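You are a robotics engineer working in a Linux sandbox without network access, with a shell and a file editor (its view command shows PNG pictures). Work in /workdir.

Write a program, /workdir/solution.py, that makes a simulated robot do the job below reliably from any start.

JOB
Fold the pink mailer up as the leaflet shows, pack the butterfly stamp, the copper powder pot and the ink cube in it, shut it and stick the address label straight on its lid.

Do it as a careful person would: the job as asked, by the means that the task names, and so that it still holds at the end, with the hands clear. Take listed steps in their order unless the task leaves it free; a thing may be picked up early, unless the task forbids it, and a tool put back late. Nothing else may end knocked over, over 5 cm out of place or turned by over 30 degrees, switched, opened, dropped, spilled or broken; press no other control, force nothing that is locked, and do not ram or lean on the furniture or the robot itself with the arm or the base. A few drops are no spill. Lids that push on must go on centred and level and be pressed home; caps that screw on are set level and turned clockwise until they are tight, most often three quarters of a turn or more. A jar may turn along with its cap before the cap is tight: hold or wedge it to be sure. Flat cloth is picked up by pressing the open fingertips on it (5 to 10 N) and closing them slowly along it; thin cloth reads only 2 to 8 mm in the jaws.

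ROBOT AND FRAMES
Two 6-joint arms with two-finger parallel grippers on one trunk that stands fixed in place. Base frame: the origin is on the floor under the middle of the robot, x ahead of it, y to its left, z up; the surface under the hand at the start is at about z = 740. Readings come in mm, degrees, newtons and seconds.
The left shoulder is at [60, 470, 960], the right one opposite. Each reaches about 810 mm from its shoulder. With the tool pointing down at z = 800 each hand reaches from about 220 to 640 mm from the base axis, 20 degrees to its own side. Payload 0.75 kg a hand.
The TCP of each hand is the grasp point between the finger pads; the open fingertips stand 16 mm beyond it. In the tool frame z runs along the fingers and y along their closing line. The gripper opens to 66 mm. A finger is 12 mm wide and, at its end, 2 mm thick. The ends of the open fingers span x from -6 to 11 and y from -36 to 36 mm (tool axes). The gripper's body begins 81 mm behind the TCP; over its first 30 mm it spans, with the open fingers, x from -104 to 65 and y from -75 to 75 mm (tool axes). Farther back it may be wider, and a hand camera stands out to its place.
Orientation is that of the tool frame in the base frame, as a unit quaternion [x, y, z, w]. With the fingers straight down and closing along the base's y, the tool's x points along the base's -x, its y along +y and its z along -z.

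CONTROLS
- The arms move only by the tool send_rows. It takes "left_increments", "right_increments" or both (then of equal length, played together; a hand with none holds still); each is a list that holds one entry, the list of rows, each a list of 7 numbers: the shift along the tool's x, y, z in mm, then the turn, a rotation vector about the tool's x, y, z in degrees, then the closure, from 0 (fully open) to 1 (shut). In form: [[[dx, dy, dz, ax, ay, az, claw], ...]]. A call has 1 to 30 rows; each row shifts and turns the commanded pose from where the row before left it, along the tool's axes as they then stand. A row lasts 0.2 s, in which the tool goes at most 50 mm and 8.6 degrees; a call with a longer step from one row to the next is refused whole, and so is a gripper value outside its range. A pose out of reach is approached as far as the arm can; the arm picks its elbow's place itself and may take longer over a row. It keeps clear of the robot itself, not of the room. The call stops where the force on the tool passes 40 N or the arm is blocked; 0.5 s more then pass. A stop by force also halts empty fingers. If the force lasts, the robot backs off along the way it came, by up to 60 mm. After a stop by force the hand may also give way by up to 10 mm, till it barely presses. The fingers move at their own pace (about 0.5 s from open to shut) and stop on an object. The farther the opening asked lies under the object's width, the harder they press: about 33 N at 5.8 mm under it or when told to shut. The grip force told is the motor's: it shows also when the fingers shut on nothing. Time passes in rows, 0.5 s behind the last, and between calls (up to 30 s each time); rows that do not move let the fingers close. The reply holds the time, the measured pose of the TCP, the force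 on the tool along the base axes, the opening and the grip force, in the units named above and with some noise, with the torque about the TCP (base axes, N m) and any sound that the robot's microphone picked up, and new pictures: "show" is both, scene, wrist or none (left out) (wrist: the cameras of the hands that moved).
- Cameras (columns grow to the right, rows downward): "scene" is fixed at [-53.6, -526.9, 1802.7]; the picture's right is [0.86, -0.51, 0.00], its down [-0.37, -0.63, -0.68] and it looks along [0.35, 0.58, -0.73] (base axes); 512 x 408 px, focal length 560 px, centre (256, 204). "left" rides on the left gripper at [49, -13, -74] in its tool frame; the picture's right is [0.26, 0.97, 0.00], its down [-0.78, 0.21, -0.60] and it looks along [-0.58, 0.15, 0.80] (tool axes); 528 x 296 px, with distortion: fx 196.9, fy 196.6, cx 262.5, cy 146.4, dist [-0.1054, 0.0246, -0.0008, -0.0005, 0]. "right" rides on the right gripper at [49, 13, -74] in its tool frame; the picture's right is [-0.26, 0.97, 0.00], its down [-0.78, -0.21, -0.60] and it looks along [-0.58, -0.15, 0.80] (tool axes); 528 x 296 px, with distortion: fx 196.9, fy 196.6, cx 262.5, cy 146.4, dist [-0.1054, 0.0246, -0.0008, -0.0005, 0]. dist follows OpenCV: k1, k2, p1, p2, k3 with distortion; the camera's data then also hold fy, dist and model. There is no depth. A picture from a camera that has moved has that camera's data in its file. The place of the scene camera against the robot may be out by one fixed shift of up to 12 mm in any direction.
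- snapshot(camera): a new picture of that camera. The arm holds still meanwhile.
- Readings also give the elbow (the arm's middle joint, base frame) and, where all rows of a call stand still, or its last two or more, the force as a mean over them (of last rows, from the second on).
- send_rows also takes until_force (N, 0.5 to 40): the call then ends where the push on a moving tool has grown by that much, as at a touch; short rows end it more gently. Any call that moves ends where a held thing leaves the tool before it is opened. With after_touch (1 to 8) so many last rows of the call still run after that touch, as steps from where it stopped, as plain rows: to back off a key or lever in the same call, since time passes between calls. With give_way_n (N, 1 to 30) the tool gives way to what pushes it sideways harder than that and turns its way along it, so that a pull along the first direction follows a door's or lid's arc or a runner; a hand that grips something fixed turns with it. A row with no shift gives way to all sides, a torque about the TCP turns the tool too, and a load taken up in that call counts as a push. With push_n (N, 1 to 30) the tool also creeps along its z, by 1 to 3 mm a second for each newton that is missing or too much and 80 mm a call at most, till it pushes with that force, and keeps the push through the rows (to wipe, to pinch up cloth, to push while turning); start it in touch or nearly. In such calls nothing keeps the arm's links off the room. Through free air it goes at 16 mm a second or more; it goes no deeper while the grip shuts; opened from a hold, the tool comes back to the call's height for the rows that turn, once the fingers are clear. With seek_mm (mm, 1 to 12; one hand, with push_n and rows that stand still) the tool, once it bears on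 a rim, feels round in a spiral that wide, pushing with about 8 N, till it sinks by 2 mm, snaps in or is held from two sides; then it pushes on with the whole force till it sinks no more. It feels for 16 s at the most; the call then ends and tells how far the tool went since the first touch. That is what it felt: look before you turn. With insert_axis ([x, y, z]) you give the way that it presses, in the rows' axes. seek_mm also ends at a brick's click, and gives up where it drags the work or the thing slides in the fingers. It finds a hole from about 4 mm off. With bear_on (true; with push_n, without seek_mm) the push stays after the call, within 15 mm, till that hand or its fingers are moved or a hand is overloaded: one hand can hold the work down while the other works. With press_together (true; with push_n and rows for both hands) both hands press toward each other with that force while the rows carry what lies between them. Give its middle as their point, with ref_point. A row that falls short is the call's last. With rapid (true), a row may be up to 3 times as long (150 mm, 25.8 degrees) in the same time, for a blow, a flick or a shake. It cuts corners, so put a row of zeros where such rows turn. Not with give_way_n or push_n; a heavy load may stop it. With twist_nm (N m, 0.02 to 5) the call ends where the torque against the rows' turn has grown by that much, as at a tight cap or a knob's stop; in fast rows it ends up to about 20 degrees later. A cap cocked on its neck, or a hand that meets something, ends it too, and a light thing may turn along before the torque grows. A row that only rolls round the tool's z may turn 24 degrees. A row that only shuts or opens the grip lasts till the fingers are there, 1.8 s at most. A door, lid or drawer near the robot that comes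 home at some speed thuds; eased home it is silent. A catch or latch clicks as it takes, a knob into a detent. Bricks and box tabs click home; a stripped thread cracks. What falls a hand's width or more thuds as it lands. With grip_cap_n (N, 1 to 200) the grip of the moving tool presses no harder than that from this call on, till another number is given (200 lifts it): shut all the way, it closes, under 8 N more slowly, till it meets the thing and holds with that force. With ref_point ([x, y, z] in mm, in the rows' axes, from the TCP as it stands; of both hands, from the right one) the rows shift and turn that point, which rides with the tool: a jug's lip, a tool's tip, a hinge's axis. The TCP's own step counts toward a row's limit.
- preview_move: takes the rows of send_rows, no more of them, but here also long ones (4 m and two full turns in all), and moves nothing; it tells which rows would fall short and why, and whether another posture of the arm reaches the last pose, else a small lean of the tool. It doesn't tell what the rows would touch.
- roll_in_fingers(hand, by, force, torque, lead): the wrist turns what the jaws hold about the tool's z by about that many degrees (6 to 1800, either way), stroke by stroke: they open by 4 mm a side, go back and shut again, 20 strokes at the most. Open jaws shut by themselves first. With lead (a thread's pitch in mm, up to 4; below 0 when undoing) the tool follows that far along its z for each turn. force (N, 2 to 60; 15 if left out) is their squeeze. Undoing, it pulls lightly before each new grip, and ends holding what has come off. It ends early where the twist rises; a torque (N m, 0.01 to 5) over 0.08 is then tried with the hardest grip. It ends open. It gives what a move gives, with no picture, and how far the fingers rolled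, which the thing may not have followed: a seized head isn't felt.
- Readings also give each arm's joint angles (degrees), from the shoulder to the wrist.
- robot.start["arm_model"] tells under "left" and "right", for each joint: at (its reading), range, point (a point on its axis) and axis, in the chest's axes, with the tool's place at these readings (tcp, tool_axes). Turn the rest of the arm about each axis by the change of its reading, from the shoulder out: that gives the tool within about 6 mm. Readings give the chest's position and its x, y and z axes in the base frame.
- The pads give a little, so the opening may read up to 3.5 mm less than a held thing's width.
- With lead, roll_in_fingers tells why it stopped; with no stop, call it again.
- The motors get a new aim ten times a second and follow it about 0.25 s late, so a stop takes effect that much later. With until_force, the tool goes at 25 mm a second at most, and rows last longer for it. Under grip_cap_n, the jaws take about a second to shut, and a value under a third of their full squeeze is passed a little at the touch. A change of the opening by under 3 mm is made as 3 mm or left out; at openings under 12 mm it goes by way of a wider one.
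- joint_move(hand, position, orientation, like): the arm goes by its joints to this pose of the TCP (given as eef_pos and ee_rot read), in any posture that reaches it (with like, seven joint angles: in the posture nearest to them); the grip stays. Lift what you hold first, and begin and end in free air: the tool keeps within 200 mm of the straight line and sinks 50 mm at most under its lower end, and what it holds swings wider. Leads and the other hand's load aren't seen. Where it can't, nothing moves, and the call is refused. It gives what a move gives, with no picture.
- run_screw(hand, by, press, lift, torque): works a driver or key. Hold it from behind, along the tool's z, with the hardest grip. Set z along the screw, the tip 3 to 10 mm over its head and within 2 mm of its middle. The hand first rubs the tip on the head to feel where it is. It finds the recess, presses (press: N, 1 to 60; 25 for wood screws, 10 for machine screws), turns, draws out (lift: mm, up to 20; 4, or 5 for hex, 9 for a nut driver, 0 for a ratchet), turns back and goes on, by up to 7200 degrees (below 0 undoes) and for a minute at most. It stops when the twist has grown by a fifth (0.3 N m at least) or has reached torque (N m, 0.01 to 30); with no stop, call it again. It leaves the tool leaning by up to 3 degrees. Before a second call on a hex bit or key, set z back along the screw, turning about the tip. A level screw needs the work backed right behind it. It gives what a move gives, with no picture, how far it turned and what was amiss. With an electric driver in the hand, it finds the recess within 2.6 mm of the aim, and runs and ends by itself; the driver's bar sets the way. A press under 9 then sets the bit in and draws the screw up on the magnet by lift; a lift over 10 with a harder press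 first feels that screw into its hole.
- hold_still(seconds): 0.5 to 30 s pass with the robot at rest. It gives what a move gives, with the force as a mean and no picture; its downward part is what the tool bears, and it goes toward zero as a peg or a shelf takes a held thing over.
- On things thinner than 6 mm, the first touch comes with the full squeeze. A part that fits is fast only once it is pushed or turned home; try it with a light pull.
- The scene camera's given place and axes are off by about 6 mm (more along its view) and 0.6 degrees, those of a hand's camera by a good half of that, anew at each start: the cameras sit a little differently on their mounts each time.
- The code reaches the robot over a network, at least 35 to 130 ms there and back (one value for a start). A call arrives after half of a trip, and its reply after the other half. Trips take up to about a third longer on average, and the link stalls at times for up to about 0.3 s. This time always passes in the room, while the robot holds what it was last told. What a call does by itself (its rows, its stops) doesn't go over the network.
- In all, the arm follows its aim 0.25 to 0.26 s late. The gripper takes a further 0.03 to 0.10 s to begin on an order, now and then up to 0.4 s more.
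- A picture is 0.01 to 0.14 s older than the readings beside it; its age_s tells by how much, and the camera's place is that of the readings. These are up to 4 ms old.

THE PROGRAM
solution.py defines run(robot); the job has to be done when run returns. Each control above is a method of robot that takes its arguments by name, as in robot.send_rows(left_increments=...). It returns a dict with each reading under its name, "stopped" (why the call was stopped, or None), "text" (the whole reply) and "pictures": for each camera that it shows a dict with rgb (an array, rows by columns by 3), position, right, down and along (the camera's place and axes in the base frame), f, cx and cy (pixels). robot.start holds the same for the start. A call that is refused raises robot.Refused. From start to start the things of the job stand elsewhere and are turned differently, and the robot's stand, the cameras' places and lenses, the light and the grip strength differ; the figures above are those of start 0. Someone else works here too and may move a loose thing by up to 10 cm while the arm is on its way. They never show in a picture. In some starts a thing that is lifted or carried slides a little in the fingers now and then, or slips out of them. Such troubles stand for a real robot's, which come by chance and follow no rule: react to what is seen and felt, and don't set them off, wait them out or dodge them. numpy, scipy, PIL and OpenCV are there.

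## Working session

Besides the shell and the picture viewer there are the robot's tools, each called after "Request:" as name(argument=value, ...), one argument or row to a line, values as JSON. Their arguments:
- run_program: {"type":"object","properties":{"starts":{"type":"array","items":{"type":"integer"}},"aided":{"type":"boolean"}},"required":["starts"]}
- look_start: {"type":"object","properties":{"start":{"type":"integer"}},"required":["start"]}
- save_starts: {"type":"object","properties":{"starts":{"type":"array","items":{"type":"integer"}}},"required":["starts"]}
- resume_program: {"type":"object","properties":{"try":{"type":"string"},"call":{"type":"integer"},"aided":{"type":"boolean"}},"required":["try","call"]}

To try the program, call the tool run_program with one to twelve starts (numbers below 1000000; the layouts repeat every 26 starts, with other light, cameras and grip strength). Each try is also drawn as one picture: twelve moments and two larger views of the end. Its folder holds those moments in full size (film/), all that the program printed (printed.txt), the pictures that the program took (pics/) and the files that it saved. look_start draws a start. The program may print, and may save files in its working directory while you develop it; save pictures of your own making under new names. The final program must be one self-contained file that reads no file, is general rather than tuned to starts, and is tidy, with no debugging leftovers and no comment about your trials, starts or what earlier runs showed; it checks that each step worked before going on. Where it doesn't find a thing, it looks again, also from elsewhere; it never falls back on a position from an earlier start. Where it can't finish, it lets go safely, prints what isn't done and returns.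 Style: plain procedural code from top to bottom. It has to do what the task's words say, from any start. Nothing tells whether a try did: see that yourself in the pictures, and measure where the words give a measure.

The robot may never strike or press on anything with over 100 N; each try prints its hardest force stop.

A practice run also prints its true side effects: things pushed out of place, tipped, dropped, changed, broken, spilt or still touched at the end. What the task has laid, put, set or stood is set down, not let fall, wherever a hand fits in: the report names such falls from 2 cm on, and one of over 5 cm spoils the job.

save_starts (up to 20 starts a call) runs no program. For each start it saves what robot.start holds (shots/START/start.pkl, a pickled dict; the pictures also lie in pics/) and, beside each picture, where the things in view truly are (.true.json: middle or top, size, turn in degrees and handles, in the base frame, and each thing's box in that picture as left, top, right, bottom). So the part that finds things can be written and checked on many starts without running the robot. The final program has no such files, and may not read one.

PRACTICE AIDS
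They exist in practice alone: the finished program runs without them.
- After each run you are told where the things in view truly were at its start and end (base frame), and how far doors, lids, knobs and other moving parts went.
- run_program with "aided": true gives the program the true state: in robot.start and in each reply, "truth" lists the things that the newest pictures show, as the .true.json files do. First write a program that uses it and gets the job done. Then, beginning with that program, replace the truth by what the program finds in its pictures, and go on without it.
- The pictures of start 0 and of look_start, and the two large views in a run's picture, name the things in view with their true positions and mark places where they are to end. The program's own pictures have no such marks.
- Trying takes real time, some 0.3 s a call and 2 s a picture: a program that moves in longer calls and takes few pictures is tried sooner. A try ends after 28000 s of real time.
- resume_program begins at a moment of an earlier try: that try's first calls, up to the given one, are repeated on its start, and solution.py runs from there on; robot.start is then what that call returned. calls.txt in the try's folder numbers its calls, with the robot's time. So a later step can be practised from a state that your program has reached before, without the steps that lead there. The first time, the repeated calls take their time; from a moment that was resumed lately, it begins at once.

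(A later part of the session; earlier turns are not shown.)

```bash
cd /workdir && sed -n 481,860p src/c_job.py
```

```text
    S['seen'][name] = goal, yaw


def in_tray(name):
    """Whether a thing was last seen inside the folded tray."""
    u, v, _ = local(S['seen'][name][0])
    return bool(S['latched']) and abs(u) < 66 and abs(v) < 40


def pick_up(name):
    """Take a thing from the table with the left hand and tell how it is turned against the hand's azimuth."""
    h, just_found = 'left', False
    for _ in range(5):
        top, yaw = S['seen'][name]
        azimuths = np.arange(-180, 180, 10) if name == POT else yaw + np.arange(4) * 90
        azimuth, merit = best_azimuth(name, np.r_[top[:2], TABLE], azimuths)
        if in_tray(name):
            break
        if merit < 0 and S['latched'] and gap(top, [TRAY]) < 95:
            draw_away(name)
            just_found = False
            continue
        cross(name, over(item_key(name, np.r_[top[:2], TABLE], azimuth, 66), 62))
        if not (spot(name, h) or just_found):
            just_found = search(name)
            if not just_found:
                break
        elif np.linalg.norm(S['seen'][name][0] - top) < 12:
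            top, seen_yaw = S['seen'][name]
            azimuth += 0 if name == POT else (seen_yaw - azimuth + 45) % 90 - 45
            goal = item_key(name, np.r_[top[:2], TABLE], azimuth, 66)
            settle(h, over(goal, 45))
            settle(h, goal)
            grip(h, 0, grip_cap_n=20)
            if not 28 < S[h]['width'] < 54:
                raise Failed('the %s is not in the fingers' % name)
            S['carrying'] = name, key(*goal[:2])
            return seen_yaw - azimuth
    raise Failed('the %s is not to be found on the table' % name)


def set_down(goal):
    """Lower the thing in the left hand until it stands, let go and lift the hand."""
    h, (p, R) = 'left', goal[:2]
    if S[h]['width'] < 28:
        raise Failed('the thing has slipped out of the fingers')
    settle(h, key(p + 32 * UP, R))
    glide(h, [key(p + 15 * UP, R)], 4)
    height = where(h)[0][2] - p[2]
    for z in (9, 3, -3, -9):
        glide(h, [key(p + z * UP, R)], 4)
        before, height = height, where(h)[0][2] - p[2]
        if height > z + 3 and before - height < 2.5:
            break
    if height > 19:
        raise Failed('something lies where the thing is to stand')
    glide(h, [key(p + max(z, height - 3) * UP, R)], 2)
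    S['carrying'] = None
    grip(h, S[h]['width'] + 9, grip_cap_n=200)
    rise(h, 75)


def working_area():
    """Balls (centres, radii) that the hands and the card will fill while the mailer is folded."""
    start = S['place'].copy()
    S['place'] = np.r_[at(0, 50)[:2] - [50, 0], -90]
    P, r = [card_points({}, start)], []
    for stage in STAGES:
        shift, room = best_place(stage)
        bare, most = best_place(stage, [LABEL])
        S['place'][:2] += (shift if room > min(most, 9) - 3 else bare)[:2]
        keys, fold = needs(stage)
        P.append(card_points(fold, S['place']))
        r += [balls_at(h, k) for h, k in keys]
    S['place'] = start
    P = np.vstack(P)
    return np.vstack([P] + [b[0] for b in r]), np.concatenate([np.zeros(len(P))] + [b[1] for b in r])


def clear_space():
    """Move the things that lie in the way of the folding farther off."""
    P, r = working_area()
    for name, item in ITEMS.items():
        if (gap(P, [name]) - r).min() > 6:
            continue
        tops = np.array([S['seen'][n][0] for n in ITEMS])
        spots = np.mgrid[S['near'] + 75:S['far'] + 30:10, 100:tops[:, 1].max() + 25:10].reshape(2, -1).T
        rest = tops[[n != name for n in ITEMS], :2]
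        low = P[:, 2] - r < TABLE + 45
        leaflet = np.maximum(S['far'] + 20 - spots[:, 0], np.abs(spots[:, 1] - at(0, 70)[1]) - 280)
        room = np.min([(np.linalg.norm(spots[:, None] - P[low, :2], axis=2) - r[low]).min(1) - 32,
                       np.linalg.norm(spots[:, None] - rest, axis=2).min(1) - 65, leaflet - 32], axis=0)
        distance = np.linalg.norm(spots - S['seen'][name][0][:2], axis=1)
        foot = np.r_[spots[np.argmax(np.minimum(room, 25) - 0.02 * distance)], TABLE]
        probe('to %s room %.0f' % (foot, room[np.argmax(np.minimum(room, 25) - 0.02 * distance)]))
        turned = pick_up(name)
        azimuth = best_azimuth(name, foot, np.arange(-180, 180, 10))[0]
        goal = item_key(name, foot, azimuth)
        cross(name, over(goal, 50))
        set_down(goal)
        S['seen'][name] = foot + item['size'] * UP, azimuth + turned
        if not spot(name, 'left'):
            return False
    return True


def turn_blank():
    """Slide the flat blank round under both hands' fingertips until its lid points away from the robot."""
    look()
    if in_place('left back ear', 5, 30):
        return True
    yaw = S['place'][2]
    whole = wrap(-90 - yaw)
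    turn, first, v, reach = whole, -whole, 0, 118  # the fingers stand on the two sides
    room = min(hand_room(h, k, S['seen'])[0] for h, k in drag_keys(at(0, 0)[:2], first, reach).items())
    if abs(whole) > 40 or room < 3:
        turn = np.clip(2 * whole, -60, 60)  # or close together in the middle, where they slip by half
        first, v, reach = -turn / 2, 50, 72
    middle = at(0, v)[:2]

    def turned(angle):
        return np.r_[middle - v * heading(yaw + angle + 90)[:2], yaw + angle]

    card = np.vstack([card_points({}, turned(a)) for a in np.linspace(0, turn, 2 + int(abs(turn) / 15))])
    keys = [item for a in (first, first + turn) for item in drag_keys(middle, a, reach).items()]
    free = best_shift(keys, card, S['seen'], middle)[0][:2]
    S['place'] = turned(turn) + np.r_[free, 0]
    final = np.zeros(2) if v else best_place('left back ear')[0][:2]
    way = [(middle, first), (middle + free, first), (middle + free, first + 1.1 * turn + 2 * np.sign(turn)),
           (middle + free + final, first + turn)]
    for h, k in drag_keys(middle, first, reach, 12).items():
        descend(h, k)
    rows = [drag_keys(middle, first, reach, z, press)
            for z, press in ((9, 0), (6, 0), (CARD, 0), (CARD, 4), (CARD, 7), (CARD, 10))]
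    for (p0, a0), (p1, a1) in zip(way, way[1:]):
        n = int(max(np.linalg.norm(p1 - p0) / 5, abs(a1 - a0) / 2.5)) + 1
        rows += [drag_keys(p0 + f * (p1 - p0), a0 + f * (a1 - a0), reach, CARD, 10) for f in np.arange(1, n + 1) / n]
    rows += [drag_keys(*way[-1], reach, z, press) for z, press in ((CARD, 5), (CARD, 0), (10, 0), (25, 0))]
    play({h: solve(h, [row[h] for row in rows]) for h in HANDS})
    S['place'] = turned(turn / 2 if v else turn) + np.r_[free + final, 0]
    return False


# ---------------------------------------------------------------- folding the tray

def fold_back_ear(h):
    """Lift a back ear by the friction of a finger on its edge and fold it flat, so that it springs back to upright."""
    o, name = other(h), h + ' back ear'

    def ear(angle, radius, lead=0, tilt=8, width=66):
        return key(side_arc(h, 84.8, 74, angle, radius) + lead, sideways(h, tilt), width, finger=1)

    pin(o, -SIDE[h] * 34, 42, sideways(o, 20), name)
    inward = heading(S['place'][2] + 90 + 90 * SIDE[h])
    descend(h, ear(0, 54.4, 8 * UP))
    if S['fold'][name] < 18:
        lead = give(h, 9 * inward) * [1, 1, 0.6]
        glide(h, [ear(0, 54.4, -2.5 * UP), ear(0, 48.4, -2 * UP), ear(0, 48.4, lead - 2 * UP)], 2)
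        glide(h, [ear(a, 48.4, lead - 2 * UP) for a in range(5, 56, 5)], 3)
        glide(h, [ear(50, 62.4), ear(25, 60.4), ear(8, 56.4)])
    up = [ear(a, 48.4, 4 * inward - min(14, 48.4 * sin(a) - 6) * UP, 8, 66 - 36 * (a - 25) / 65)
          for a in np.linspace(25, 90, 9)]
    glide(h, up + [ear(a, 34, 2 * UP, 8 + 17 * (a - 90) / 90, 30) for a in np.linspace(105, 180, 8)], 6)
    glide(h, [ear(a, 34 + (180 - a) / 4, 0, 25, 30) for a in np.linspace(165, 90, 6)], 8)
    S['fold'][name] = 91
    look()
    return S['fold'][name] > 78


def fold_back_wall():
    """Break the back wall's crease by its standing ear: partly where the flat blank has room, then fully."""
    h, o = 'left', 'right'
    stage, angle, R = ('back', 64, sideways(o, 28, 6)) if S['fold']['back'] < 19 else ('front', 87, facing(o, 16))
    pin(o, 55, -22, R, stage, 15)
    take_ear('low ear', 1)
    turn_ear(angle, 2, 5)
    turn_ear(angle / 2 - 2, 1)
    aside(h)
    S['fold']['back'] = angle / 2 - 5
    look()
    return S['fold']['back'] > 33


def start_front_wall():
    """Rock the base up by the back wall, get a finger under the front wall and give that its first fold."""
    h = 'right'
    aside('left')
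    look()
    rest = S['fold']['back']
    take_ear('low ear', 4)
    aside(h)
    turn_ear(rest - 18, 4)
    S['fold'].update(back=rest, base=18)
    look()
    descend(h, under_key(-112, 45, 20, 56))
    glide(h, [under_key(-106, 10, 26), under_key(-78, 8, 34)], 8)
    let_go('left')
    pin('left', -10, 0, sideways('left', 33), force=20)
    keys = [key(front_arc(22, a, min(42, 28 + a / 5)) + 2 * UP, lean(105 + a / 4, 38 - a / 8, -90), 66 - a / 3,
                finger=1) for a in np.linspace(30, 102, 6)]
    glide(h, keys, 6)
    glide(h, [key(front_arc(22, a, r), keys[-1][1], 40, finger=1) for a, r in ((60, 46), (42, 56), (42, 70))], 8)
    S['fold']['front'] = 42
    look()
    return S['fold']['front'] > 28


def fold_front_wall():
    """Fold the front wall flat onto the base, so that it springs back to upright."""
    h = 'right'
    R = sideways(h)
    pin('left', -10, 33, sideways('left', 30, 9), 'front', 20)
    descend(h, key(at(28, -108, 20), R, 0))
    glide(h, [key(front_arc(28, a, 54, -7) - 14 * UP, R) for a in (42, 55, 70, 85)]
          + [key(front_arc(28, a, 44, ahead) + 2 * UP, R, 0, press)
             for a, ahead, press in ((100, -4, 0), (113, 0, 0), (132, 10, 4))])
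    for _ in range(10):  # the wall is stiff from here on: keep the finger near its edge
        _, v, z = local(where(h)[0]) - [0, -51.5, 0]
        angle = np.degrees(np.arctan2(z, -v))
        probe('%.0f r%.0f F%s' % (angle, np.hypot(v, z), (np.array(S['reply']['right_wrist_force']) @ Rz(S['place'][2])).round()))
        if angle > 147:
            break
        glide(h, [key(aimed(h)[0] + 0.8 * (front_arc(28, angle + 8, 43) - where(h)[0]), R, 0, 4)], 3)
    glide(h, [key(front_arc(28, a, 46 + (170 - a) / 4), R) for a in np.linspace(150, 90, 5)], 8)
    S['fold'].update({'front': 87, 'left front ear': -30, 'right front ear': -30})
    look()
    return angle > 140 and S['fold']['front'] > 70


def fold_front_ear(h):
    """Sweep a front ear round against the wall, which the other hand keeps leaning out a little."""
    s, o, name = SIDE[h], other(h), h + ' front ear'
    pin(o, 0, -29, sideways(o, 28), name)
    glide(o, [key(aimed(o)[0], sideways(o, 28, 5), 0, S[o]['press'])], 3, 3)
    look()
    R = sweep_key(h, 0)[1]
    descend(h, key(at(s * 108, -106, 70), R, 0), 100)
    glide(h, [key(at(s * 108, -96, 16), R)], 15, free=True)
    glide(h, [sweep_key(h, a) for a in np.r_[-40:36:15, 50:163:16]])
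    glide(h, [sweep_key(h, 135, 20), sweep_key(h, 110, 45), sweep_key(h, 90, 80)], 8)
    S['fold'][name] = 85
    look()
    return S['fold'][name] > 72


def square_up():
    """By the front wall, stand that upright and slide the mailer square to the place for its right side."""
    h = 'left'
    aside('right')
    aside(h)
    look()
    pinch(h, 'wall', front_key(S['fold']['front'] - S['fold']['base'], 36), 8, 75)
    glide(h, [front_key(a, 0, 9) for a in np.linspace(S['fold']['front'], 92, 4)], 3, 3)
    make_room(h, 'right side')
    glide(h, [key(aimed(h)[0], front_key(a)[1], 0, 11) for a in (95, 90)], 3, 2)
    S['fold'].update(front=88, base=0)
    aside(h)
    look()
    return S['fold']['front'] > 77 and in_place('right side', 4, 20)


def hold_for(h):
    """Have the other hand hold the mailer for the work on this one's side: by the finished side, or by the back ear."""
    o = other(h)
    if h == 'left':
        if not S[o]['holds']:
            pinch(o, 'wall', wall_key(o, 36), 8, 75)
            make_room(o, 'left side')
        return look()
    for _ in range(3):
        if S['fold']['base'] > 12 or S['fold']['front'] < 83:
            square_up()
        if not S[o]['holds']:
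            take_ear('high ear', 6)
        turn_ear(84, 11)
        look()
        slip = 84 - S['fold']['back']
        S['ear'].update(wall=S['ear']['wall'] - slip, slip=S['ear']['slip'] + slip)
        if S['ear']['slip'] < 10:
            return turn_ear(85, 11)  # leaning back a little, the lid lets the side pass
        aside(o)
        look()
    raise Failed('the back wall does not stand up')


def square_back_wall():
    """Stand the back wall where its ear is flush and the side's top fits in; the first finished side keeps it so."""
    if not S['latched']:
        turn_ear(88, 11)


def heel(h, angle):
    """Have the mailer tipped by an angle about its lower edge on the side of the hand that holds it."""
    (p, R), edge = aimed(h), at(SIDE[h] * 88, 0)
    Q = rotv(np.radians(SIDE[h] * (angle - S['heel'])) * heading(S['place'][2] + 90))
    S['heel'] = angle
    glide(h, [key(edge + Q @ (p - edge), Q @ R, None, S[h]['press'])], 3, 2)


def side_creases(h):
    """The three creases of a side wall."""
    return [h + ' outer', h + ' top', h + ' inner']


def side_angles(h):
    """How far a side's outer wall stands up, and how far its inner wall is curled over."""
    outer, top, inner = [S['fold'][name] for name in side_creases(h)]
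    return outer, top + inner


def rolled(h):
    """Whether a side stands, with its inner wall down in the tray."""
    return side_angles(h)[0] > 80 and side_angles(h)[1] > 150


def crease_side(h):
    """Get a finger under a side, stand its outer wall against the ears and break the crease on top of it."""
    def about_foot(angle, radius):
        u, z = 88.2 + radius * cos(angle), 1.4 + radius * sin(angle)
        return side_key(h, u, z, np.interp(angle, (45, 88), (30, 15)), 66, 1)

    def about_top(angle, radius, lead=0):
        u, z = 88.2 - radius * sin(angle) - lead * cos(angle), 54.4 + radius * cos(angle) - lead * sin(angle)
        return side_key(h, u, z, 15, np.interp(angle, (40, 70, 95), (66, 42, 10)), 1)

    hold_for(h)
    S['clicked'] = False
    heel(other(h), 6.5)
    descend(h, side_key(h, 208, 14, 30, 66, 1))
    glide(h, [side_key(h, 187, 12, 30, 66, 1)])
    probe('heeled')
    heel(other(h), 0)
    glide(h, [about_foot(a, r) for a, r in ((15, 98), (30, 96), (45, 94), (60, 90), (75, 84), (88, 79))])
    probe('up')
    glide(h, [about_top(10, 25, 9), about_top(40, 25, 9), about_top(65, 25, 9), about_top(50, 25)], 4)
    probe('70')
    square_back_wall()
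    glide(h, [about_top(62, 27, 9), about_top(76, 42, 9)], 4)
    probe('76')
    glide(h, [about_top(95, 45, 6), about_top(112, 46, 5)], 4)
    probe('118')
    glide(h, [about_top(90, 43), about_top(55, 42)]
          + [side_key(h, u, z, 15, 50, 1) for u, z in ((90, 92), (135, 90), (150, 120))], 8)
    S['fold'].update(zip(side_creases(h), (40, 48, 16)))
    look()
    return side_angles(h)[1] > 35


def press_side(h):
    """From a pinch on a rolled side, push its inner wall down, then press on its top."""
    grip(h, 0, grip_cap_n=10)
    p, R = where(h)
    for press in (10, 18):
        glide(h, [key(p, R, 0, press)], 3)
    glide(h, [key(where(h)[0], R, 0)], 3)
    u = local(where(h)[0])[0]
    grip(h, 33, grip_cap_n=200)
    rise(h, 75)
    probe('free')
    p, R = at(u - SIDE[h] * 1.5, -16, 57), facing(h)
    settle(h, key(p + 12 * UP, R, 5))
    for press in (13, 22):
        glide(h, [key(p, R, 5, press)], 3)
    rise(h, 75)


def roll_side(h):
    """Stand an outer wall up, curl its inner wall over the ears and bring the tab to its slot."""
    hold_for(h)
    outer, curl = side_angles(h)
    if curl < 85:
        descend(h, side_key(h, 160, 60, 15, 14), 130)
        keys = [side_key(h, 88.2 + 76 * cos(a), 1.4 + 76 * sin(a), 15, min(a - 40, 50))
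                for a in np.linspace(55, 108, 6)]
        glide(h, keys + [side_key(h, 57, 60, 15, 50)])
    else:  # the side is hooked over already: the trailing finger stands it up
        keys = [side_key(h, 90 + 54 * cos(a) - 9 * sin(tilt) + gap, 54 * sin(a) - 8 * cos(tilt), tilt, 66, 1)
                for a, tilt, gap in zip(np.linspace(outer, 90, 4), (10, 18, 26, 34), (8, 0, 0, -2))]
        descend(h, keys[0], 120)
        glide(h, keys[1:] + [side_key(h, 46, 62, 20, 50)], 4)
```

```bash
cd /workdir && sed -n 861,1160p src/c_job.py; cat mk.sh; cat mkfinal.py
```

```text
    probe('over')
    square_back_wall()
    glide(h, [side_key(h, 52, 58, 20, 36), side_key(h, 49, 45, 15, 37)], 3)
    probe('backed')
    glide(h, [side_key(h, 51, 27, 7, 37), side_key(h, 57, 14, 0, 34), side_key(h, 61, 11, 0, 30)], 3)
    probe('curl')
    for rock in (5, 9):  # leaning the hand lifts the inner wall, so that its tab can slide over the base
        z = where(h, fingertip(aimed(h)[1], S[h]['width'], -1))[0][2] - TABLE
        glide(h, [side_key(h, u, z + tilt / 4, tilt, width)
                  for u, tilt, width in ((62, 0, 29), (71, 0.8 * rock, 17), (78, rock, 6), (80, 0, 0))], 2, 2)
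        grip(h, 0)
        probe('pinch')
        if S[h]['width'] < 12:
            break
    if not 5 < S[h]['width'] < 13:
        raise Failed('the inner wall has not come round')
    press_side(h)
    S['fold'].update(dict.fromkeys(side_creases(h), 90))
    look()
    return rolled(h)


def lock(angles):
    """Note creases that can no longer move."""
    S['fold'].update(angles)
    S.update(latched=S['latched'] + list(angles), creases=[])


def latch_side(h):
    """Squeeze and press a rolled side until its tab has clicked home."""
    if not rolled(h) and not roll_side(h):
        return False
    if not S['clicked']:
        descend(h, wall_key(h, 36), 75)
        grip(h, 0)
        press_side(h)
        look()
    if not (S['clicked'] and rolled(h)):
        return False
    lock(dict.fromkeys(side_creases(h), 90))
    lock({'base': 0, 'front': 88.5, 'back': 88.5, h + ' front ear': 88, h + ' back ear': 88})
    if h == 'right':
        let_go('left', 22, 12)
        look()
    return True


# ---------------------------------------------------------------- packing and shutting

def place_tray():
    """Slide the tray to where it is packed, shut and labelled."""
    h = 'right'
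    for _ in range(3):
        if not S[h]['holds']:
            look()
            if in_place('tray', 7, 16):
                return True
            pinch(h, 'wall', wall_key(h, 36), 8, 75)
        make_room(h, 'tray')
        let_go(h)
    return False


def free_place(name):
    """Where a thing stands best in the tray: clear of the wings, the tuck flap, the back wall and what is packed."""
    u, v = np.mgrid[-48:49:2, -26:31:2].reshape(2, -1)
    (u0, v0), half = ITEMS[name]['goal'], ITEMS[name]['size'][0] / 2
    room = np.min([68 - half - abs(u), 54 - half - v, 44 - half + v], axis=0)
    for packed in S['packed']:
        du, dv = np.abs([u, v] - np.reshape(S['goals'][packed], (2, 1))) - ITEMS[packed]['size'][0] / 2
        fingers = 8 * (dv < 14)  # they stand on either side in u
        room = np.minimum(room, np.maximum(du - half - fingers, dv - half))
    i = np.argmax(np.minimum(room, 6) - 0.05 * np.hypot(u - u0, v - v0))
    return float(u[i]), float(v[i])


def pack(name):
    """Carry a thing round to the left of the tray, in over its wall, and stand it in its place."""
    h, height = 'left', ITEMS[name]['grip'] + 84
    if not in_tray(name):
        if not place_tray():
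            return False
        u, v = S['goals'][name] = free_place(name)
        gate = key(at(-220, -45, height), packed_key(name)[1])
        descend(h, gate)
        turned = pick_up(name)
        cross(name, gate)
        locate(['right'])
        goal = packed_key(name)
        glide(h, [key(at(u, -25, height), goal[1]), over(goal, height - 10)], 15, 7, True)
        set_down(goal)
        S['seen'][name] = at(u, v, CARD + ITEMS[name]['size'][2]), S['place'][2] + 90 + turned
        glide(h, [key(at(u, -20, 90), goal[1], 66)], 15, 7, True)
        found = spot(name, h)
        glide(h, [gate], 20, 7, True)
        locate(['right'])
        if not (found or search(name)) or not in_tray(name):
            return False
    S['goals'][name] = local(S['seen'].pop(name)[0])[:2]  # from now on it goes where the tray goes
    S['packed'].append(name)
    return True


def hold_lid(h):
    """Have a hand hold the upright lid: the left one from over its flat wing, the right one by the bent tuck flap."""
    if S[h]['holds']:
        return look()
    if not place_tray():
        raise Failed('the tray is not in its place')
    if h == 'left':
        pinch(h, 'lid', key(at(-47, LID, 106), sideways(h, 50, roll=180), 66), 8, 225)
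    else:
        tuck = S['fold']['tuck']
        R = lean(90, tuck, -90)
        pinch(h, 'tuck flap', key(at(10, LID, 154.6) - 14 * R[:, 2], R, 40), 8, 200, -50 * R[:, 2])
    for _ in range(2):  # follow the lid, should it sink
        p, R = aimed(h)
        glide(h, [key(np.r_[p[:2], min(p[2], where(h)[0][2])], R, None, 10)], 3)


def fold_wing(h):
    """Carry a wing round onto the upright lid and squeeze the two together, so that it springs back to square."""
    hold_lid(other(h))
    probe('held')
    descend(h, wing_key(h, -40, 38), 170)
    glide(h, [wing_key(h, a, np.interp(a, (60, 110, 135, 165), (37, 30, 30, 35))) for a in np.r_[-15:166:15, 175]])
    grip(h, 0)
    probe(h + ' wing')
    both = S[h]['width'] > 3.5
    glide(h, [wing_key(h, a, r) for a, r in ((175, 35), (150, 32), (120, 30), (90, 30), (55, 36), (40, 60))], 8)
    rise(h, 170)
    if both:
        S['fold'][h + ' wing'] = 94
    if both and h == 'left':
        release('right')
    return both


def fold_tuck_flap():
    """Push the tuck flap over near its edge, following the lid as that gives way with the hand that holds it."""
    h, o = 'right', 'left'
    hold_lid(o)
    descend(h, tuck_key(-35, 42), 225)
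    glide(h, [tuck_key(a, 38) for a in (-15, 0, 15, 30)])
    along = heading(S['place'][2] + 90)
    for _ in range(12):
        tip = where(h)[0] - 1.4 * ((where(o)[0] - at(0, 51)) @ along) * along
        _, v, z = local(tip) - [0, LID, 154.6]
        angle = np.degrees(np.arctan2(-v, z))
        probe('%.0f r%.0f' % (angle, np.hypot(v, z)))
        if angle > 97 or np.linalg.norm(aimed(h)[0] - where(h)[0]) > 24:
            break
        goal, R = tuck_key(min(angle + 24, 112), 38)[:2]
        glide(h, [key(aimed(h)[0] + 0.8 * (goal - tip), R)], 4)
    glide(h, [tuck_key(a, r) for a, r in ((90, 44), (60, 46), (40, 50), (20, 70))], 8)
    S['fold']['tuck'] = 55
    release(o)
    look()
    return S['fold']['tuck'] > 38


def shut_lid():
    """Break the lid's crease, then bring the lid down with one finger on it and one holding the tuck flap in."""
    h, o = 'right', 'left'
    span = np.array([cos(28), sin(28)])

    def on_flap(lid, tuck, lead):
        return vee_key(on_tuck(lid, tuck, 33), on_tuck(lid, tuck, 33) + 40 * span, lead)

    def on_both(lid, tuck, depth, lead):
        return vee_key(on_tuck(lid, tuck, depth), on_lid(lid, 76), lead)

    def on_top(lid, radius, lead=(0, 0), press=0):
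        return vee_key(on_lid(lid, radius) - 60 * span, on_lid(lid, radius), lead, press)

    R = sideways(o, 35)
    descend(o, key(at(-86, 5, 68), R, 0), 130)
    glide(o, [key(at(-86, 5, 56), R), key(at(-86, 5, 56), R, 0, 20)], 3)
    look()
    clear = vee_key(np.array([-20, 146]), np.array([-20, 146]) + 10 * span)
    if S['fold']['lid'] < 30:
        descend(h, key(at(130, 82, 140), lid_key(0)[1], 0), 140)
        glide(h, [lid_key(-19)], 15, free=True)
        glide(h, [lid_key(a) for a in range(0, 81, 10)], 7)
        probe('lid80')
        glide(h, [lid_key(a) for a in (65, 50, 36)] + [clear], 8)
    else:
        descend(h, clear, 200)
    glide(h, [on_flap(38, 50, (0, 0))], 8)
    glide(h, [on_flap(48, 55, (0, -2)), on_flap(55, 64, (1, -3)), on_flap(56, 80, (4, -3)),
              on_both(55, 98, 32, (7, -2)), on_both(55, 109, 31, (9, -2)), on_both(65, 108, 30, (9, -3)),
              on_both(76, 106, 25, (9, -4))], 4)
    probe('vee')
    glide(h, [on_top(78, 80, (0, -4))], 2)
    glide(h, [on_top(90, 82, (0, -2)), on_top(90, 82, press=12)], 3)
    home = where(h)[0][2] < aimed(h)[0][2] + 3
    rise(h, 130)
    rise(o, 130)
    S['fold'].update(lid=90, tuck=90)
    look()
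    if not home or min(S['fold']['lid'], S['fold']['tuck']) < 77:
        return False
    lock({'lid': 90, 'tuck': 90, 'left wing': 90, 'right wing': 90})
    return True


# ---------------------------------------------------------------- the label

def label_key(y, z, width, tilt):
    """The right hand's lower fingertip at a place along the label in the feeder."""
    middle, yaw = S['seen'][LABEL]
    return key(middle + y * heading(yaw + 90) + z * UP, hand_axes(yaw + 90, tilt, -90), width, finger=1)


def take_label():
    """Pinch the end of the label that stands out of the feeder and peel it off."""
    h = 'right'
    look()
    lifts = np.outer(range(0, 91, 15), UP)
    room = {tilt: hand_room(h, label_key(-62, -12, 40, tilt), [], lifts).min() for tilt in range(30, 55, 3)}
    tilt = max(room, key=lambda t: min(room[t], 9) - 0.2 * abs(t - 45))
    descend(h, label_key(-66, 45, 40, tilt), 170)
    if not spot(LABEL, h):
        search(LABEL)
        return False
    descend(h, label_key(-62, -12, 40, tilt), 100)
    glide(h, [label_key(-36 - (45 - tilt) / 5, -12, 40, tilt)], 4)
    glide(h, [label_key(-33, -6, 25, tilt), label_key(-32, 0, 8, tilt)], 2)
    grip(h, 0)
    glide(h, [label_key(y, z, 0, tilt) for y, z in ((-30, 20), (-35, 45), (-60, 80))], 3)
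    middle, yaw = S['seen'][LABEL]
    score, top, turn = match(view(h), LABEL, middle, 16)
    return score < 0.5 or np.linalg.norm(top - middle) > 7 or abs(wrap(turn - yaw)) > 15


def stick_label():
    """Set the label's far end on the lid, lay it down toward the front and press it on all over."""
    h, o = 'right', 'left'
    R = sideways(o, 30)
    descend(h, over(lay_key(52, 74), 130), 150)
    settle(h, over(lay_key(52, 74), 122))
    glide(h, [lay_key(a, r) for a, r in ((52, 74), (48, 73.8), (40, 73.5), (30, 73), (20, 72.5), (12, 72), (6, 72))], 3)
    descend(o, key(at(LABEL_U, 35, 70), R, 0))
    glide(o, [key(at(LABEL_U, 35, 56), R), key(at(LABEL_U, 35, 56), R, 0, 4)], 3)
    glide(h, [lay_key(6, 72, 16), lay_key(4, 72, 16, 12), lay_key(6, 72, 16, 24)], 2)
    aside(h)
    for u, v in [(u, v) for v in (30, 0, -30) for u in (0, -22, 22)]:
        here, p = aimed(o)[0], at(LABEL_U + u, v, 56)
        glide(o, [key(here, R), key(here + 10 * UP, R), key(p + 10 * UP, R), key(p, R), key(p, R, 0, 5)], 4)
    park(o)
    found = inspect(LABEL, h, at(LABEL_U, 0, 56))
    park(h)
    top, yaw = S['seen'][LABEL]
    return found and np.linalg.norm(top - at(LABEL_U, 0, 56)) < 16 and abs(wrap(yaw - S['place'][2])) < 6


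# ---------------------------------------------------------------- the job

def steps():
    """Each step in order: its name, how often to try it, the creases that it moves, its function and the arguments."""
    todo = [('find the blank', 4, [], survey),
            ('find the things to pack', 2, [], search, *ITEMS),
            ('find the label', 2, [], search, LABEL),
            ('clear a space for folding', 3, [], clear_space),
            ('turn the blank', 10, [], turn_blank),
            ('fold the left back ear', 3, ['left back ear'], fold_back_ear, 'left'),
            ('fold the right back ear', 3, ['right back ear'], fold_back_ear, 'right'),
            ('fold the back wall', 4, ['back'], fold_back_wall),
            ('lift the front wall', 3, ['base', 'back', 'front'], start_front_wall),
            ('fold the front wall', 4, ['back', 'front', 'left front ear', 'right front ear'], fold_front_wall),
            ('fold the right front ear', 3, ['back', 'front', 'right front ear'], fold_front_ear, 'right'),
            ('fold the left front ear', 3, ['back', 'front', 'left front ear'], fold_front_ear, 'left'),
            ('set the mailer square', 4, ['base', 'back', 'front'], square_up)]
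    for h, creases in (('right', side_creases('right') + ['back', 'front']), ('left', side_creases('left'))):
        todo += [('crease the %s side' % h, 3, creases, crease_side, h),
                 ('roll the %s side over' % h, 4, creases, roll_side, h),
                 ('latch the %s side' % h, 4, creases, latch_side, h)]
    todo += [('pack the ' + name, 4, [], pack, name) for name in ITEMS]
    return todo + [('fold the right wing', 3, ['lid'], fold_wing, 'right'),
                   ('fold the tuck flap', 3, ['lid', 'tuck'], fold_tuck_flap),
                   ('fold the left wing', 3, ['lid', 'tuck'], fold_wing, 'left'),
                   ('shut the lid', 3, ['lid', 'tuck'], shut_lid),
                   ('take the label', 3, [], take_label),
                   ('stick the label on', 1, [], stick_label)]


def run(robot):
    """Do the job; where a step cannot be done, let go and tell what is left."""
    setup(robot)
    todo = steps()
    try:
        while todo:
            what, tries, S['creases'], act, *args = todo[0]
            attempt(what, act, *args, tries=tries)
            todo.pop(0)
    except (Failed, robot.Refused) as trouble:
        print('Stopped: %s. Not done: %s.' % (trouble, '; '.join(step[0] for step in todo)))
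        for h in sorted(HANDS, key=lambda h: S[h]['press']):
            back_off(h)
#!/bin/bash
# mk.sh [upto] [checkpoint] : dev build
cd /workdir; cat src/a_motion.py src/b_vision.py src/c_job.py src/dev.py > solution.py
[ -n "$1" ] && echo "UPTO = $1" >> solution.py
if [ -n "$2" ]; then echo "CK = '$(base64 -w0 $2)'" >> solution.py; python3 -c "import pickle,sys; d=pickle.load(open('$2','rb')); print('resume at call', d['n'])"; fi
python3 -m py_compile solution.py
import re
parts = [open('/workdir/src/%s.py' % n).read().strip('\n') for n in ('a_motion', 'b_vision', 'c_job')]
text = '\n\n\n'.join(parts) + '\n'
text = ''.join(l for l in text.splitlines(True) if not re.match(r"\s*(probe\(|S\['(chi|reply)'\] =)", l))
open('/workdir/solution.py', 'w').write(text)
compile(text, 'solution.py', 'exec')
print(len(text.splitlines()), 'lines; longest', max(map(len, text.splitlines())))
```

```bash
cd /workdir && cat src/dev.py; cat tmp/ed.py; cat tmp/data.py; cat tmp/ov.py; diff -r tmp/src_089 src
```

```text
# ================================================================ development hooks
import pickle, sys, os, time
np.set_printoptions(precision=1, suppress=True, linewidth=200)
CK, UPTO, USE = None, None, set()
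NAMES = {'front wall': 'front', 'back wall': 'back', 'tuck flap': 'tuck', 'lid': 'lid'}
for _h in HANDS:
    NAMES.update({_h + ' outer wall': _h + ' outer', _h + ' wall top': _h + ' top', _h + ' inner wall': _h + ' inner', _h + ' lid wing': _h + ' wing',
                  _h + ' front ear': _h + ' front ear', _h + ' back ear': _h + ' back ear'})
def short(n):
    for a, b in {'left ': 'L', 'right ': 'R', 'front ear': 'fe', 'back ear': 'be', 'front': 'F', 'back': 'B', 'outer': 'out', 'inner': 'in', 'base': 'T'}.items():
        n = n.replace(a, b)
    return n
def note(*a):
    if 'MOCK' not in globals():
        with open('notes.txt', 'a') as f:
            print('%4d' % S['robot'].n, *a, file=f)
def dump(name, rec):
    if 'MOCK' not in globals():
        with open(name, 'ab') as f:
            pickle.dump(rec, f)
def local_tip(h, point=TIP):
    return ((where(h, point)[0] - at(0, 0, 0)) @ Rz(S['place'][2])).round(1)
def callers():
    f, names = sys._getframe(1), []
    while f:
        names.append('%s:%d' % (f.f_code.co_name, f.f_lineno) if f.f_back and f.f_back.f_code.co_name == 'counted' else f.f_code.co_name); f = f.f_back
    return '<'.join(n for n in names[:names.index('counted')] if n not in ('take', 'play', 'send', 'g', 'check', 'send_rows', '<dictcomp>')) if 'counted' in names else ''
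class Counter:
    def __init__(s, robot, n=0):
        s.robot, s.n, s.start, s.Refused, s.truth = robot, n, robot.start, robot.Refused, {}
    def __getattr__(s, k):
        f = getattr(s.robot, k)
        def g(*a, **kw):
            s.n += 1
            r = f(*a, **kw)
            if k == 'snapshot':
                s.truth = {t['name']: t for t in r.get('truth', [])}
            return r
        return g
_take = take
def take(reply):
    _take(reply)
    if 'cmd' in S['left'] and 'MOCK' not in globals():
        extra = [x for x in reply.get('text', '').split('\n') if not re.match(r'(left|right)[_ ]|t:|chest|truth|stops so far', x) and 'picture' not in x]
        if extra:
            note('TEXT', str(extra)[:200])
        rec = dict(n=S['robot'].n, t=reply['t'], by=callers())
        for h in HANDS:
            a = S[h]
            Y = Rz(S['place'][2]) if 'place' in S else np.eye(3)
            rec[h] = dict(q=a['q'].copy(), aim=a['aim'].copy(), press=a['press'], F=np.array(reply[h + '_wrist_force']) @ Y, w=a['width'],
                          off=(where(h)[0] - aimed(h)[0]) @ Y, tip=local_tip(h) if 'place' in S else where(h)[0])
        dump('log.pkl', rec)
    return reply
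_view, PICS = view, []
def view(h):
    pic = _view(h)
    pic['truth'], pic['n'] = S['robot'].truth, S['robot'].n
    pic['others'] = {k: (S[k]['q'].copy(), S[k]['width']) for k in HANDS}
    PICS.append(pic)
    return pic
def gauge(p, yaw):
    """Truth frame -> calibrated frame."""
    a, b = S.get('gauge', (np.zeros(3), np.zeros(3)))
    d = Rz(b[2] - a[2]) @ [p[0] - a[0], p[1] - a[1], 0]
    return np.array([b[0] + d[0], b[1] + d[1], p[2]]), yaw + b[2] - a[2]
def true_state(T):
    fold = {NAMES[n[12:]]: t['now'] for n, t in T.items() if n[12:] in NAMES and 'now' in t}
    for n in HANDS:
        e = T.get('pink mailer %s back ear' % n)
        if e and 'back' not in fold and abs(e['axis'][2]) > 0.5:
            fold['back'] = np.degrees(np.arctan2(abs(e['axis'][2]), np.sign(e['axis'][2]) * (np.array(e['axis']) @ heading(S['place'][2] + 90)))) + T.get('pink mailer', {}).get('tilt', 0)
    t = T.get('pink mailer')
    if t is None:
        return None, fold
    yaws = [t['yaw']]
    for n, k in (('right outer wall', 90), ('left outer wall', -90), ('front wall', 180), ('back wall', 0)):
        w = T.get('pink mailer ' + n)
        if w:
            a = np.degrees(np.arctan2(w['axis'][1], w['axis'][0])) + k
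            yaws.append(t['yaw'] + (a - t['yaw'] + 90) % 180 - 90)
    yaw = np.mean(yaws)
    fold['base'] = t['tilt']
    p, yaw = gauge(np.array(t['centre']) - 51.5 * (1 - cos(t['tilt'])) * heading(yaw + 90), yaw)
    return np.r_[p[:2], yaw], fold
def scene_truth():
    S['robot'].snapshot(camera='scene')
    return S['robot'].truth
def describe(place, fold):
    return '%s %s' % (np.round(place), ' '.join('%s=%.0f' % (short(n), a) for n, a in fold.items() if abs(a) > 1.5))
def packed_pic(pic):
    return dict({k: v for k, v in pic.items() if k not in ('rgb', 'rays')}, png=cv2.imencode('.png', pic['rgb'])[1])
def context():
    return dict(n=S['robot'].n, by=callers(), arms={h: {k: v for k, v in S[h].items()} for h in HANDS}, gauge=S.get('gauge'), place=np.copy(S.get('place')), fold=dict(S['fold']), seen=dict(S['seen']))
REAL = {k: globals().get(k) for k in ('locate', 'spot', 'match', 'find_blank', 'calibrate', 'confirmed')}
LAST = {}
def confirmed(views, x):
    LAST['hit'] = REAL['confirmed'](views, x)
    return LAST['hit']
def locate(hands):
    if 'MOCK' in globals():
        S['fold']['back'] = max(S['fold']['back'], 36 * (S['fold']['back'] > 31))
        return True
    PICS.clear()
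    ctx, before = context(), S['place'].copy()
    ok = REAL['locate'](hands)
    pics = list(PICS)
    T = {}
    for p in pics:
        T.update(p['truth'])
    if T and any(n not in true_state(T)[1] for n in ['base'] + S['creases']):
        T = dict(scene_truth(), **T)
    place, fold = true_state(T)
    dump('data.pkl', dict(ctx, kind='locate', creases=tuple(S['creases']), latched=list(S['latched']), pics=[packed_pic(p) for p in pics], T=T))
    err = (S['place'] - place) if place is not None else None
    note(describe(S['place'], fold or S['fold']), '| moved', (S['place'] - before).round(), 'err', err if err is None else np.r_[err[:2].round(), wrap(err[2])],
         *['%s~%.0f' % (short(n), S['fold'][n]) for n in S['creases'] if n not in fold or n in ('back', 'front') or abs(fold[n] - S['fold'][n]) > 5],
         '' if LAST['hit'] > 0.8 else 'HIT %.2f' % LAST['hit'], '|', callers().split('<')[-1])
    return ok
def probe(tag):
    if 'MOCK' in globals() or 'gauge' not in S:
        return
    T = scene_truth()
    place, fold = true_state(T)
    note('  probe %-7s' % tag, describe(place - S['place'] if place is not None else 0, fold), '|',
         *['%s off %s w%.1f' % (h[0], ((where(h)[0] - aimed(h)[0]) @ Rz(S['place'][2])).round(), S[h]['width']) for h in HANDS], 'CLICK' * S['clicked'])
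def true_thing(T, name):
    t = T[name]
    return gauge(np.array(t['centre']) + [0, 0, t['size'][2] / 2], t['yaw'])
def match(pic, name, middle, half):
    if 'MOCK' in globals():
        return (1 * (half > 20),) + S['seen'].get(name, true_thing(S['first'], name))
    out = REAL['match'](pic, name, middle, half)
    dump('data.pkl', dict(context(), kind='match', name=name, middle=middle, half=half, out=out, pics=[packed_pic(pic)], T=pic['truth']))
    text = ''
    if name in pic['truth']:
        top, yaw = true_thing(pic['truth'], name)
        text = 'err %s %.0f tilt %.0f' % ((out[1] - top).round(), 0 if name == POT else wrap(out[2] - yaw), pic['truth'][name]['tilt'])
    note('match', name.split()[-1], half, '%.2f' % out[0], out[1].round(), '%.0f' % out[2], text, 'in box', ((out[1] - at(0, 0)) @ Rz(S['place'][2])).round(), '%.1f' % wrap(out[2] - S['place'][2]))
    return out
def find_blank():
    T = {t['name']: t for t in S['robot'].start.get('truth', [])}
    S.pop('gauge', None)
    if 'MOCK' in globals():
        S['first'], S['place'] = T, true_state(T)[0]
        return True
    PICS.clear()
    ok = REAL['find_blank']()
    for p in PICS:
        T.update(p['truth'])
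    dump('data.pkl', dict(context(), kind='overview', pics=[packed_pic(p) for p in PICS], T=T))
    S['first'] = T
    note('blank', S['place'], 'true', true_state(T)[0], 'hit %.2f' % LAST['hit'])
    return ok
def calibrate(pics):
    if 'MOCK' in globals():
        return True
    T = pics[-1]['truth'] if 'pink mailer' in pics[-1]['truth'] else S['first']
    dump('data.pkl', dict(context(), kind='survey', pics=[packed_pic(p) for p in pics], T=T))
    true = true_state(T)[0]
    ok = REAL['calibrate'](pics)
    if true is not None:
        S['gauge'] = true, S['place'].copy()
    note('gauge', None if true is None else S['place'] - true, 'chi', S.get('chi'), ok)
    return ok
_attempt = attempt
def run(robot):
    first, t0 = 0, time.time()
    if CK:
        import base64
        d = pickle.loads(base64.b64decode(CK))
        S.clear(); S.update(packed=[], goals={n: i['goal'] for n, i in ITEMS.items()}); S.update(d['S']); first = d['k'] + 1
        S['robot'] = Counter(robot, d['n'])
    else:
        setup(Counter(robot))
    for k, (what, tries, S['creases'], act, *args) in list(enumerate(steps()))[first:]:
        count = [0]
        def counted(*a):
            count[0] += 1
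            return act(*a)
        note('== %d %s' % (k, what))
        try:
            attempt(what, counted, *args, tries=tries)
        except Failed as e:
            print('FAILED step %d %s at call %d: %s' % (k, e, S['robot'].n, describe(S.get('place', 0), S['fold'])))
            return
        if count[0] > 1 + (act in (turn_blank, fold_back_wall)):
            print('step %d (%s) took %d tries' % (k, what, count[0]))
        if 'MOCK' not in globals():
            keep = {a: v for a, v in S.items() if a not in ('robot', 'reply')}
            pickle.dump(dict(S=keep, k=k, n=S['robot'].n), open('ck_%02d.pkl' % k, 'wb'))
        if k == UPTO:
            break
    print('ended after step %d, call %d, %.0f s real' % (k, S['robot'].n, time.time() - t0))
import re
def load(n): return open('/workdir/src/%s.py'%n).read()
def save(n,s): open('/workdir/src/%s.py'%n,'w').write(s)
def rep(s,a,b):
    assert s.count(a)==1,(s.count(a),a); return s.replace(a,b)
def fn(s,name,new):
    """replace a top-level function"""
    m=re.search(r'^def %s\(.*?(?=^\S|\Z)'%name,s[:],re.S|re.M) 
    i=s.index('def %s('%name) if s.startswith('def %s('%name) else s.index('\ndef %s('%name)+1
    m=re.compile(r'^\S',re.M).search(s,s.index('\n',i)+1); j=m.start() if m else len(s)
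    return s[:i]+(new.strip('\n')+'\n\n\n' if new.strip() else '')+s[j:]
import pickle, glob, cv2, numpy as np
def load(run):
    d=glob.glob(f'/workdir/runs/{run}*')[0]; f=open(d+'/data.pkl','rb'); out=[]
    while True:
        try: r=pickle.load(f)
        except EOFError: return out
        for p in r['pics']: p['rgb']=cv2.imdecode(p.pop('png'),1)
        out.append(r)
import pickle, sys, cv2, numpy as np
sys.path.insert(0, '/workdir')
import solution as M
def load(f):
    out = []
    with open(f, 'rb') as fh:
        while True:
            try: out.append(pickle.load(fh))
            except EOFError: return out
rec = [r for r in load('runs/%s/data.pkl' % sys.argv[1]) if r['kind'] == 'overview'][0]
rows = []
for p in rec['pics']:
    rgb = cv2.imdecode(p['png'], 1)
    lvl = M.card_colour(rgb)
    print(p['hand'], lvl)
    share = M.card_share(rgb, lvl)
    pk = np.clip((M.colours(rgb)[0] + 0.5) * 200, 0, 255).astype(np.uint8)
    rows.append(np.hstack([rgb[..., ::-1], cv2.applyColorMap(pk, cv2.COLORMAP_JET), np.dstack([share * 255] * 3).astype(np.uint8)]))
cv2.imwrite('tmp/ov.png', np.vstack(rows))
diff -r tmp/src_089/c_job.py src/c_job.py
986c986
<     glide(h, [wing_key(h, a, np.interp(a, (60, 110), (37, 30))) for a in np.r_[-15:166:15, 175]])
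---
>     glide(h, [wing_key(h, a, np.interp(a, (60, 110, 135, 165), (37, 30, 30, 35))) for a in np.r_[-15:166:15, 175]])
990c990
<     glide(h, [wing_key(h, a, r) for a, r in ((175, 30), (150, 30), (120, 30), (90, 30), (55, 36), (40, 60))], 8)
---
>     glide(h, [wing_key(h, a, r) for a, r in ((175, 35), (150, 32), (120, 30), (90, 30), (55, 36), (40, 60))], 8)
```

```bash
cd /workdir && ls runs | tail -30; ls shots; ls runs/093_start1021 runs/093_start1022 runs/093_start1024; cat dev/mock.py | head -120
```

```text
086_start1011
087_start1011
088_start1011
089_start1003
089_start1011
089_start18
089_start4
089_start46
089_start48
090_start1013
090_start1014
090_start1015
090_start1016
090_start1017
090_start1018
091_start1015
091_start1016
091_start1017
091_start1018
092_start1019
092_start1020
092_start1021
092_start1022
092_start1023
092_start1024
093_start1021
093_start1022
093_start1023
093_start1024
094_start1024
0
1
10
1022
11
12
13
14
15
16
17
18
19
2
20
2000
2001
2002
2003
2004
2005
2006
2007
2008
2009
2010
2011
2012
2013
2014
2015
2016
2017
2018
21
22
23
24
25
3
4
5
6
7
8
9
runs/093_start1021:
calls.txt
ck_00.pkl
ck_01.pkl
ck_02.pkl
ck_03.pkl
data.pkl
film
film.png
log.pkl
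notes.txt
pics
printed.txt
solution.py

runs/093_start1022:
calls.txt
data.pkl
film
film.png
log.pkl
notes.txt
pics
printed.txt
solution.py

runs/093_start1024:
calls.txt
ck_00.pkl
ck_01.pkl
ck_02.pkl
ck_03.pkl
ck_04.pkl
ck_05.pkl
ck_06.pkl
ck_07.pkl
ck_08.pkl
ck_09.pkl
ck_10.pkl
ck_11.pkl
ck_12.pkl
ck_13.pkl
ck_14.pkl
ck_15.pkl
ck_16.pkl
ck_17.pkl
ck_18.pkl
ck_19.pkl
ck_20.pkl
ck_21.pkl
ck_22.pkl
ck_23.pkl
ck_24.pkl
ck_25.pkl
ck_26.pkl
ck_27.pkl
data.pkl
film
film.png
log.pkl
notes.txt
pics
printed.txt
solution.py
"""Kinematic stand-in: python3 dev/mock.py START...; checks reach and clearances only."""
import sys, pickle, json, glob, numpy as np, os, cv2
from scipy.spatial.transform import Rotation
src=''.join(open(os.environ.get('SRC','/workdir/src')+'/%s.py'%n).read() for n in ('a_motion','b_vision','c_job','dev'))
V=int(os.environ.get('V',0))
def one(sn):
    start=pickle.load(open(f'/workdir/shots/{sn}/start.pkl','rb'))
    T={}
    for f in glob.glob(f'/workdir/shots/{sn}/pics/*.true.json'):
        for t in json.load(open(f))['things']: T[t['name']]=t
    start['truth']=list(T.values())
    G={'__name__':'sol'}; exec(compile(src,'solution.py','exec'),G); S=G['S']
    GRID={}
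    for n,(_,_,_,o) in G['PANELS'].items():
        o=np.array(o,np.float32); g=[(u,v,0) for u in np.arange(o[:,0].min(),o[:,0].max(),9) for v in np.arange(o[:,1].min(),o[:,1].max(),9) if cv2.pointPolygonTest(o,(float(u),float(v)),False)>0]
        GRID[n]=np.array(g+[(*p,0) for p in G['edge_points'](np.vstack([o,o[:1]]),6)[0]])
    out=[]; seenbad={}
    class R:
        Refused=RuntimeError
        def __init__(s): s.start=start; s.r=dict(start,text='t: 0 click'); s.n=0; s.pics=0; s.sum=0.0
        def send_rows(s,**k):
            s.n+=1; r=dict(s.r)
            for h in ('left','right'):
                rows=k.get(h+'_increments')
                if not rows: continue
                assert len(rows[0])<=30; s.sum+=np.abs(rows[0]).sum()
                for w in rows[0]: assert np.linalg.norm(w[:3])<=50 and np.linalg.norm(w[3:6])<=8.6 and 0<=w[6]<=1
                arm=S[h]; q=arm['aim']; p,Rm=G['fk'](arm,q)[:2]
                r[h+'_eef_pos']=list(p); r[h+'_ee_rot']=list(Rotation.from_matrix(Rm).as_quat()); r[h+'_joint angles']=list(np.insert(np.degrees(q),2,0))
                by=G['callers'](); w=66*(1-rows[0][-1][6]); n=len(rows[0])
                if w<0.1 and ('pinch' in by or 'fold_wing' in by or 0<s.r[h+'_gripper_width']==2.5): w=2.5+3*('fold_wing' in by)
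                if w<0.1 and ('roll_side' in by or 'latch' in by): w=8.4
                if w<0.1 and ('pick_up' in by and by.startswith('grip') or S['carrying'] and h=='left'): w=40
                r[h+'_gripper_width']=w
            r['t']+=0.2*n+0.5; s.r=r; return r
        def snapshot(s,camera): s.pics+=1; return dict(s.r,pictures=start['pictures'])
    play=G['play']
    def checked(paths,free=False,**kw):
        for h,path in paths.items():
            o=G['other'](h); worst={}
            po,Ro=G['fk'](S[o],S[o]['aim'])[:2]; Bo=G['hand_balls'](o,S[o]['opening']); Po=po+Bo[:,:3]@Ro.T
            frames=G['panel_frames'](S['fold'],S['place']) if 'place' in S and V>1 else {}; keep=[2,3]+list(range(6,18))
            by=G['callers']().replace('checked<','')
            last=S[h]['aim']
            for i,(q,w,_) in enumerate(path):
                if len(paths)>1: po,Ro=G['fk'](S[o],paths[o][i][0])[:2]; Po=po+Bo[:,:3]@Ro.T
                p,Rm=G['fk'](S[h],q)[:2]
                B=G['hand_balls'](h,w); P=p+B[:,:3]@Rm.T
                d={'stand':(np.hypot(np.maximum(P[:,0]-180,0),np.maximum(P[:,2]-833,0))-B[:,3]).min()-6,'table':(P[8:,2]-740-B[8:,3]).min(),
                   'jump':25-np.degrees(np.abs(q-last).max()),'q6':175-abs(np.degrees(q[5]))}
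                last=q
                d['other']=(np.linalg.norm(P[:,None]-Po,axis=2)-B[:,3:]-Bo[:,3]).min()
                if 'far' in S: d['leaflet']=(S['far']+15-(P[:,0]+B[:,3]-0.6*(P[:,2]-740)))[np.abs(P[:,1]-T['pink mailer']['centre'][1])<230].min(initial=99)
                for n in S['seen']:
                    if not(('pack' in by or 'clear_space' in by) and n==cur[0] or 'label' in by and n=='address label'): d[n.split()[-1]]=(G['gap'](P,[n])-B[:,3]).min()
                for n,(Q,t) in frames.items():
                    if n!='base': d[n]=(np.linalg.norm((GRID[n]@Q.T+t)[:,None]-P[keep],axis=2)-B[keep,3]).min()+3
                for k,v in d.items(): worst[k]=min(worst.get(k,99),v)
            if V and worst['jump']<3: print(by,np.degrees([S[h]['aim']]+[x[0] for x in path])[:,3:].round().tolist())
            for k,v in worst.items():
                if v<(0 if k=='other' else 3) and not (k=='stamp' and v>-1):
                    kk=(by.split('<')[-1] if V else by.split('<')[-1].split(':')[0],h[0],k); seenbad[kk]=min(seenbad.get(kk,99),round(v))
        return play(paths,free,**kw)
    G['play']=checked
    cur=[None]; pick=G['pick_up']
    def pick_up(name):
        cur[0]=name
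        if 'clear_space' in G['callers'](): out.append('MOVE '+name.split()[-1])
        return pick(name)
    G['pick_up']=pick_up
    ds=G['descend']
    def descend(h,goal,height=110.0):
        if G['callers']().startswith('descend<cross'):
            out.append('%s%d/%d'%('c' if S['carrying'] else 'e',height,sys._getframe(1).f_locals['risk'](height)-0.5*height))
        return ds(h,goal,height)
    G['descend']=descend
    mr=G['make_room']
    def make_room(h,stage):
        mr(h,stage); (V or G['best_place'](stage)[1]<5) and out.append('%s(%d,%d|%d)'%(G['short'](stage).replace('left','L').replace('right','R'),*S['place'][:2],G['best_place'](stage)[1]))
    G['make_room']=make_room
    att=G['attempt']
    def attempt(what,act,*a,tries):
        def named(*b): return act(*b)
        return att(what,act,*a,tries=tries)
    G['MOCK']=True; G['probe']=lambda t: out.append(t) if t.startswith('to ') else None
    def callers():
        f,names=sys._getframe(1),[]
        while f:
            names.append('%s:%d'%(f.f_code.co_name,f.f_lineno) if f.f_back and f.f_back.f_code.co_name=='counted' else f.f_code.co_name); f=f.f_back
        return '<'.join(n for n in names[:names.index('counted')] if n not in ('take','play','send','g','checked','send_rows','<dictcomp>')) if 'counted' in names else ''
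    G['callers']=callers
    rb=R(); G['print']=lambda *a: out.append('\n   !! '+' '.join(map(str,a))[:150]) if not a[0].startswith(('ended','FAILED step 27')) else None
    G['run'](rb)
    print('%2d'%sn,' '.join(out),'calls',rb.n,'t',round(rb.r['t']),'sum %.4f'%rb.sum)
    if seenbad: print('     ',', '.join('%s %s %s %d'%(*k,v) for k,v in seenbad.items()))
os.chdir('/workdir/tmp')
for a in sys.argv[1:]: one(int(a))
```

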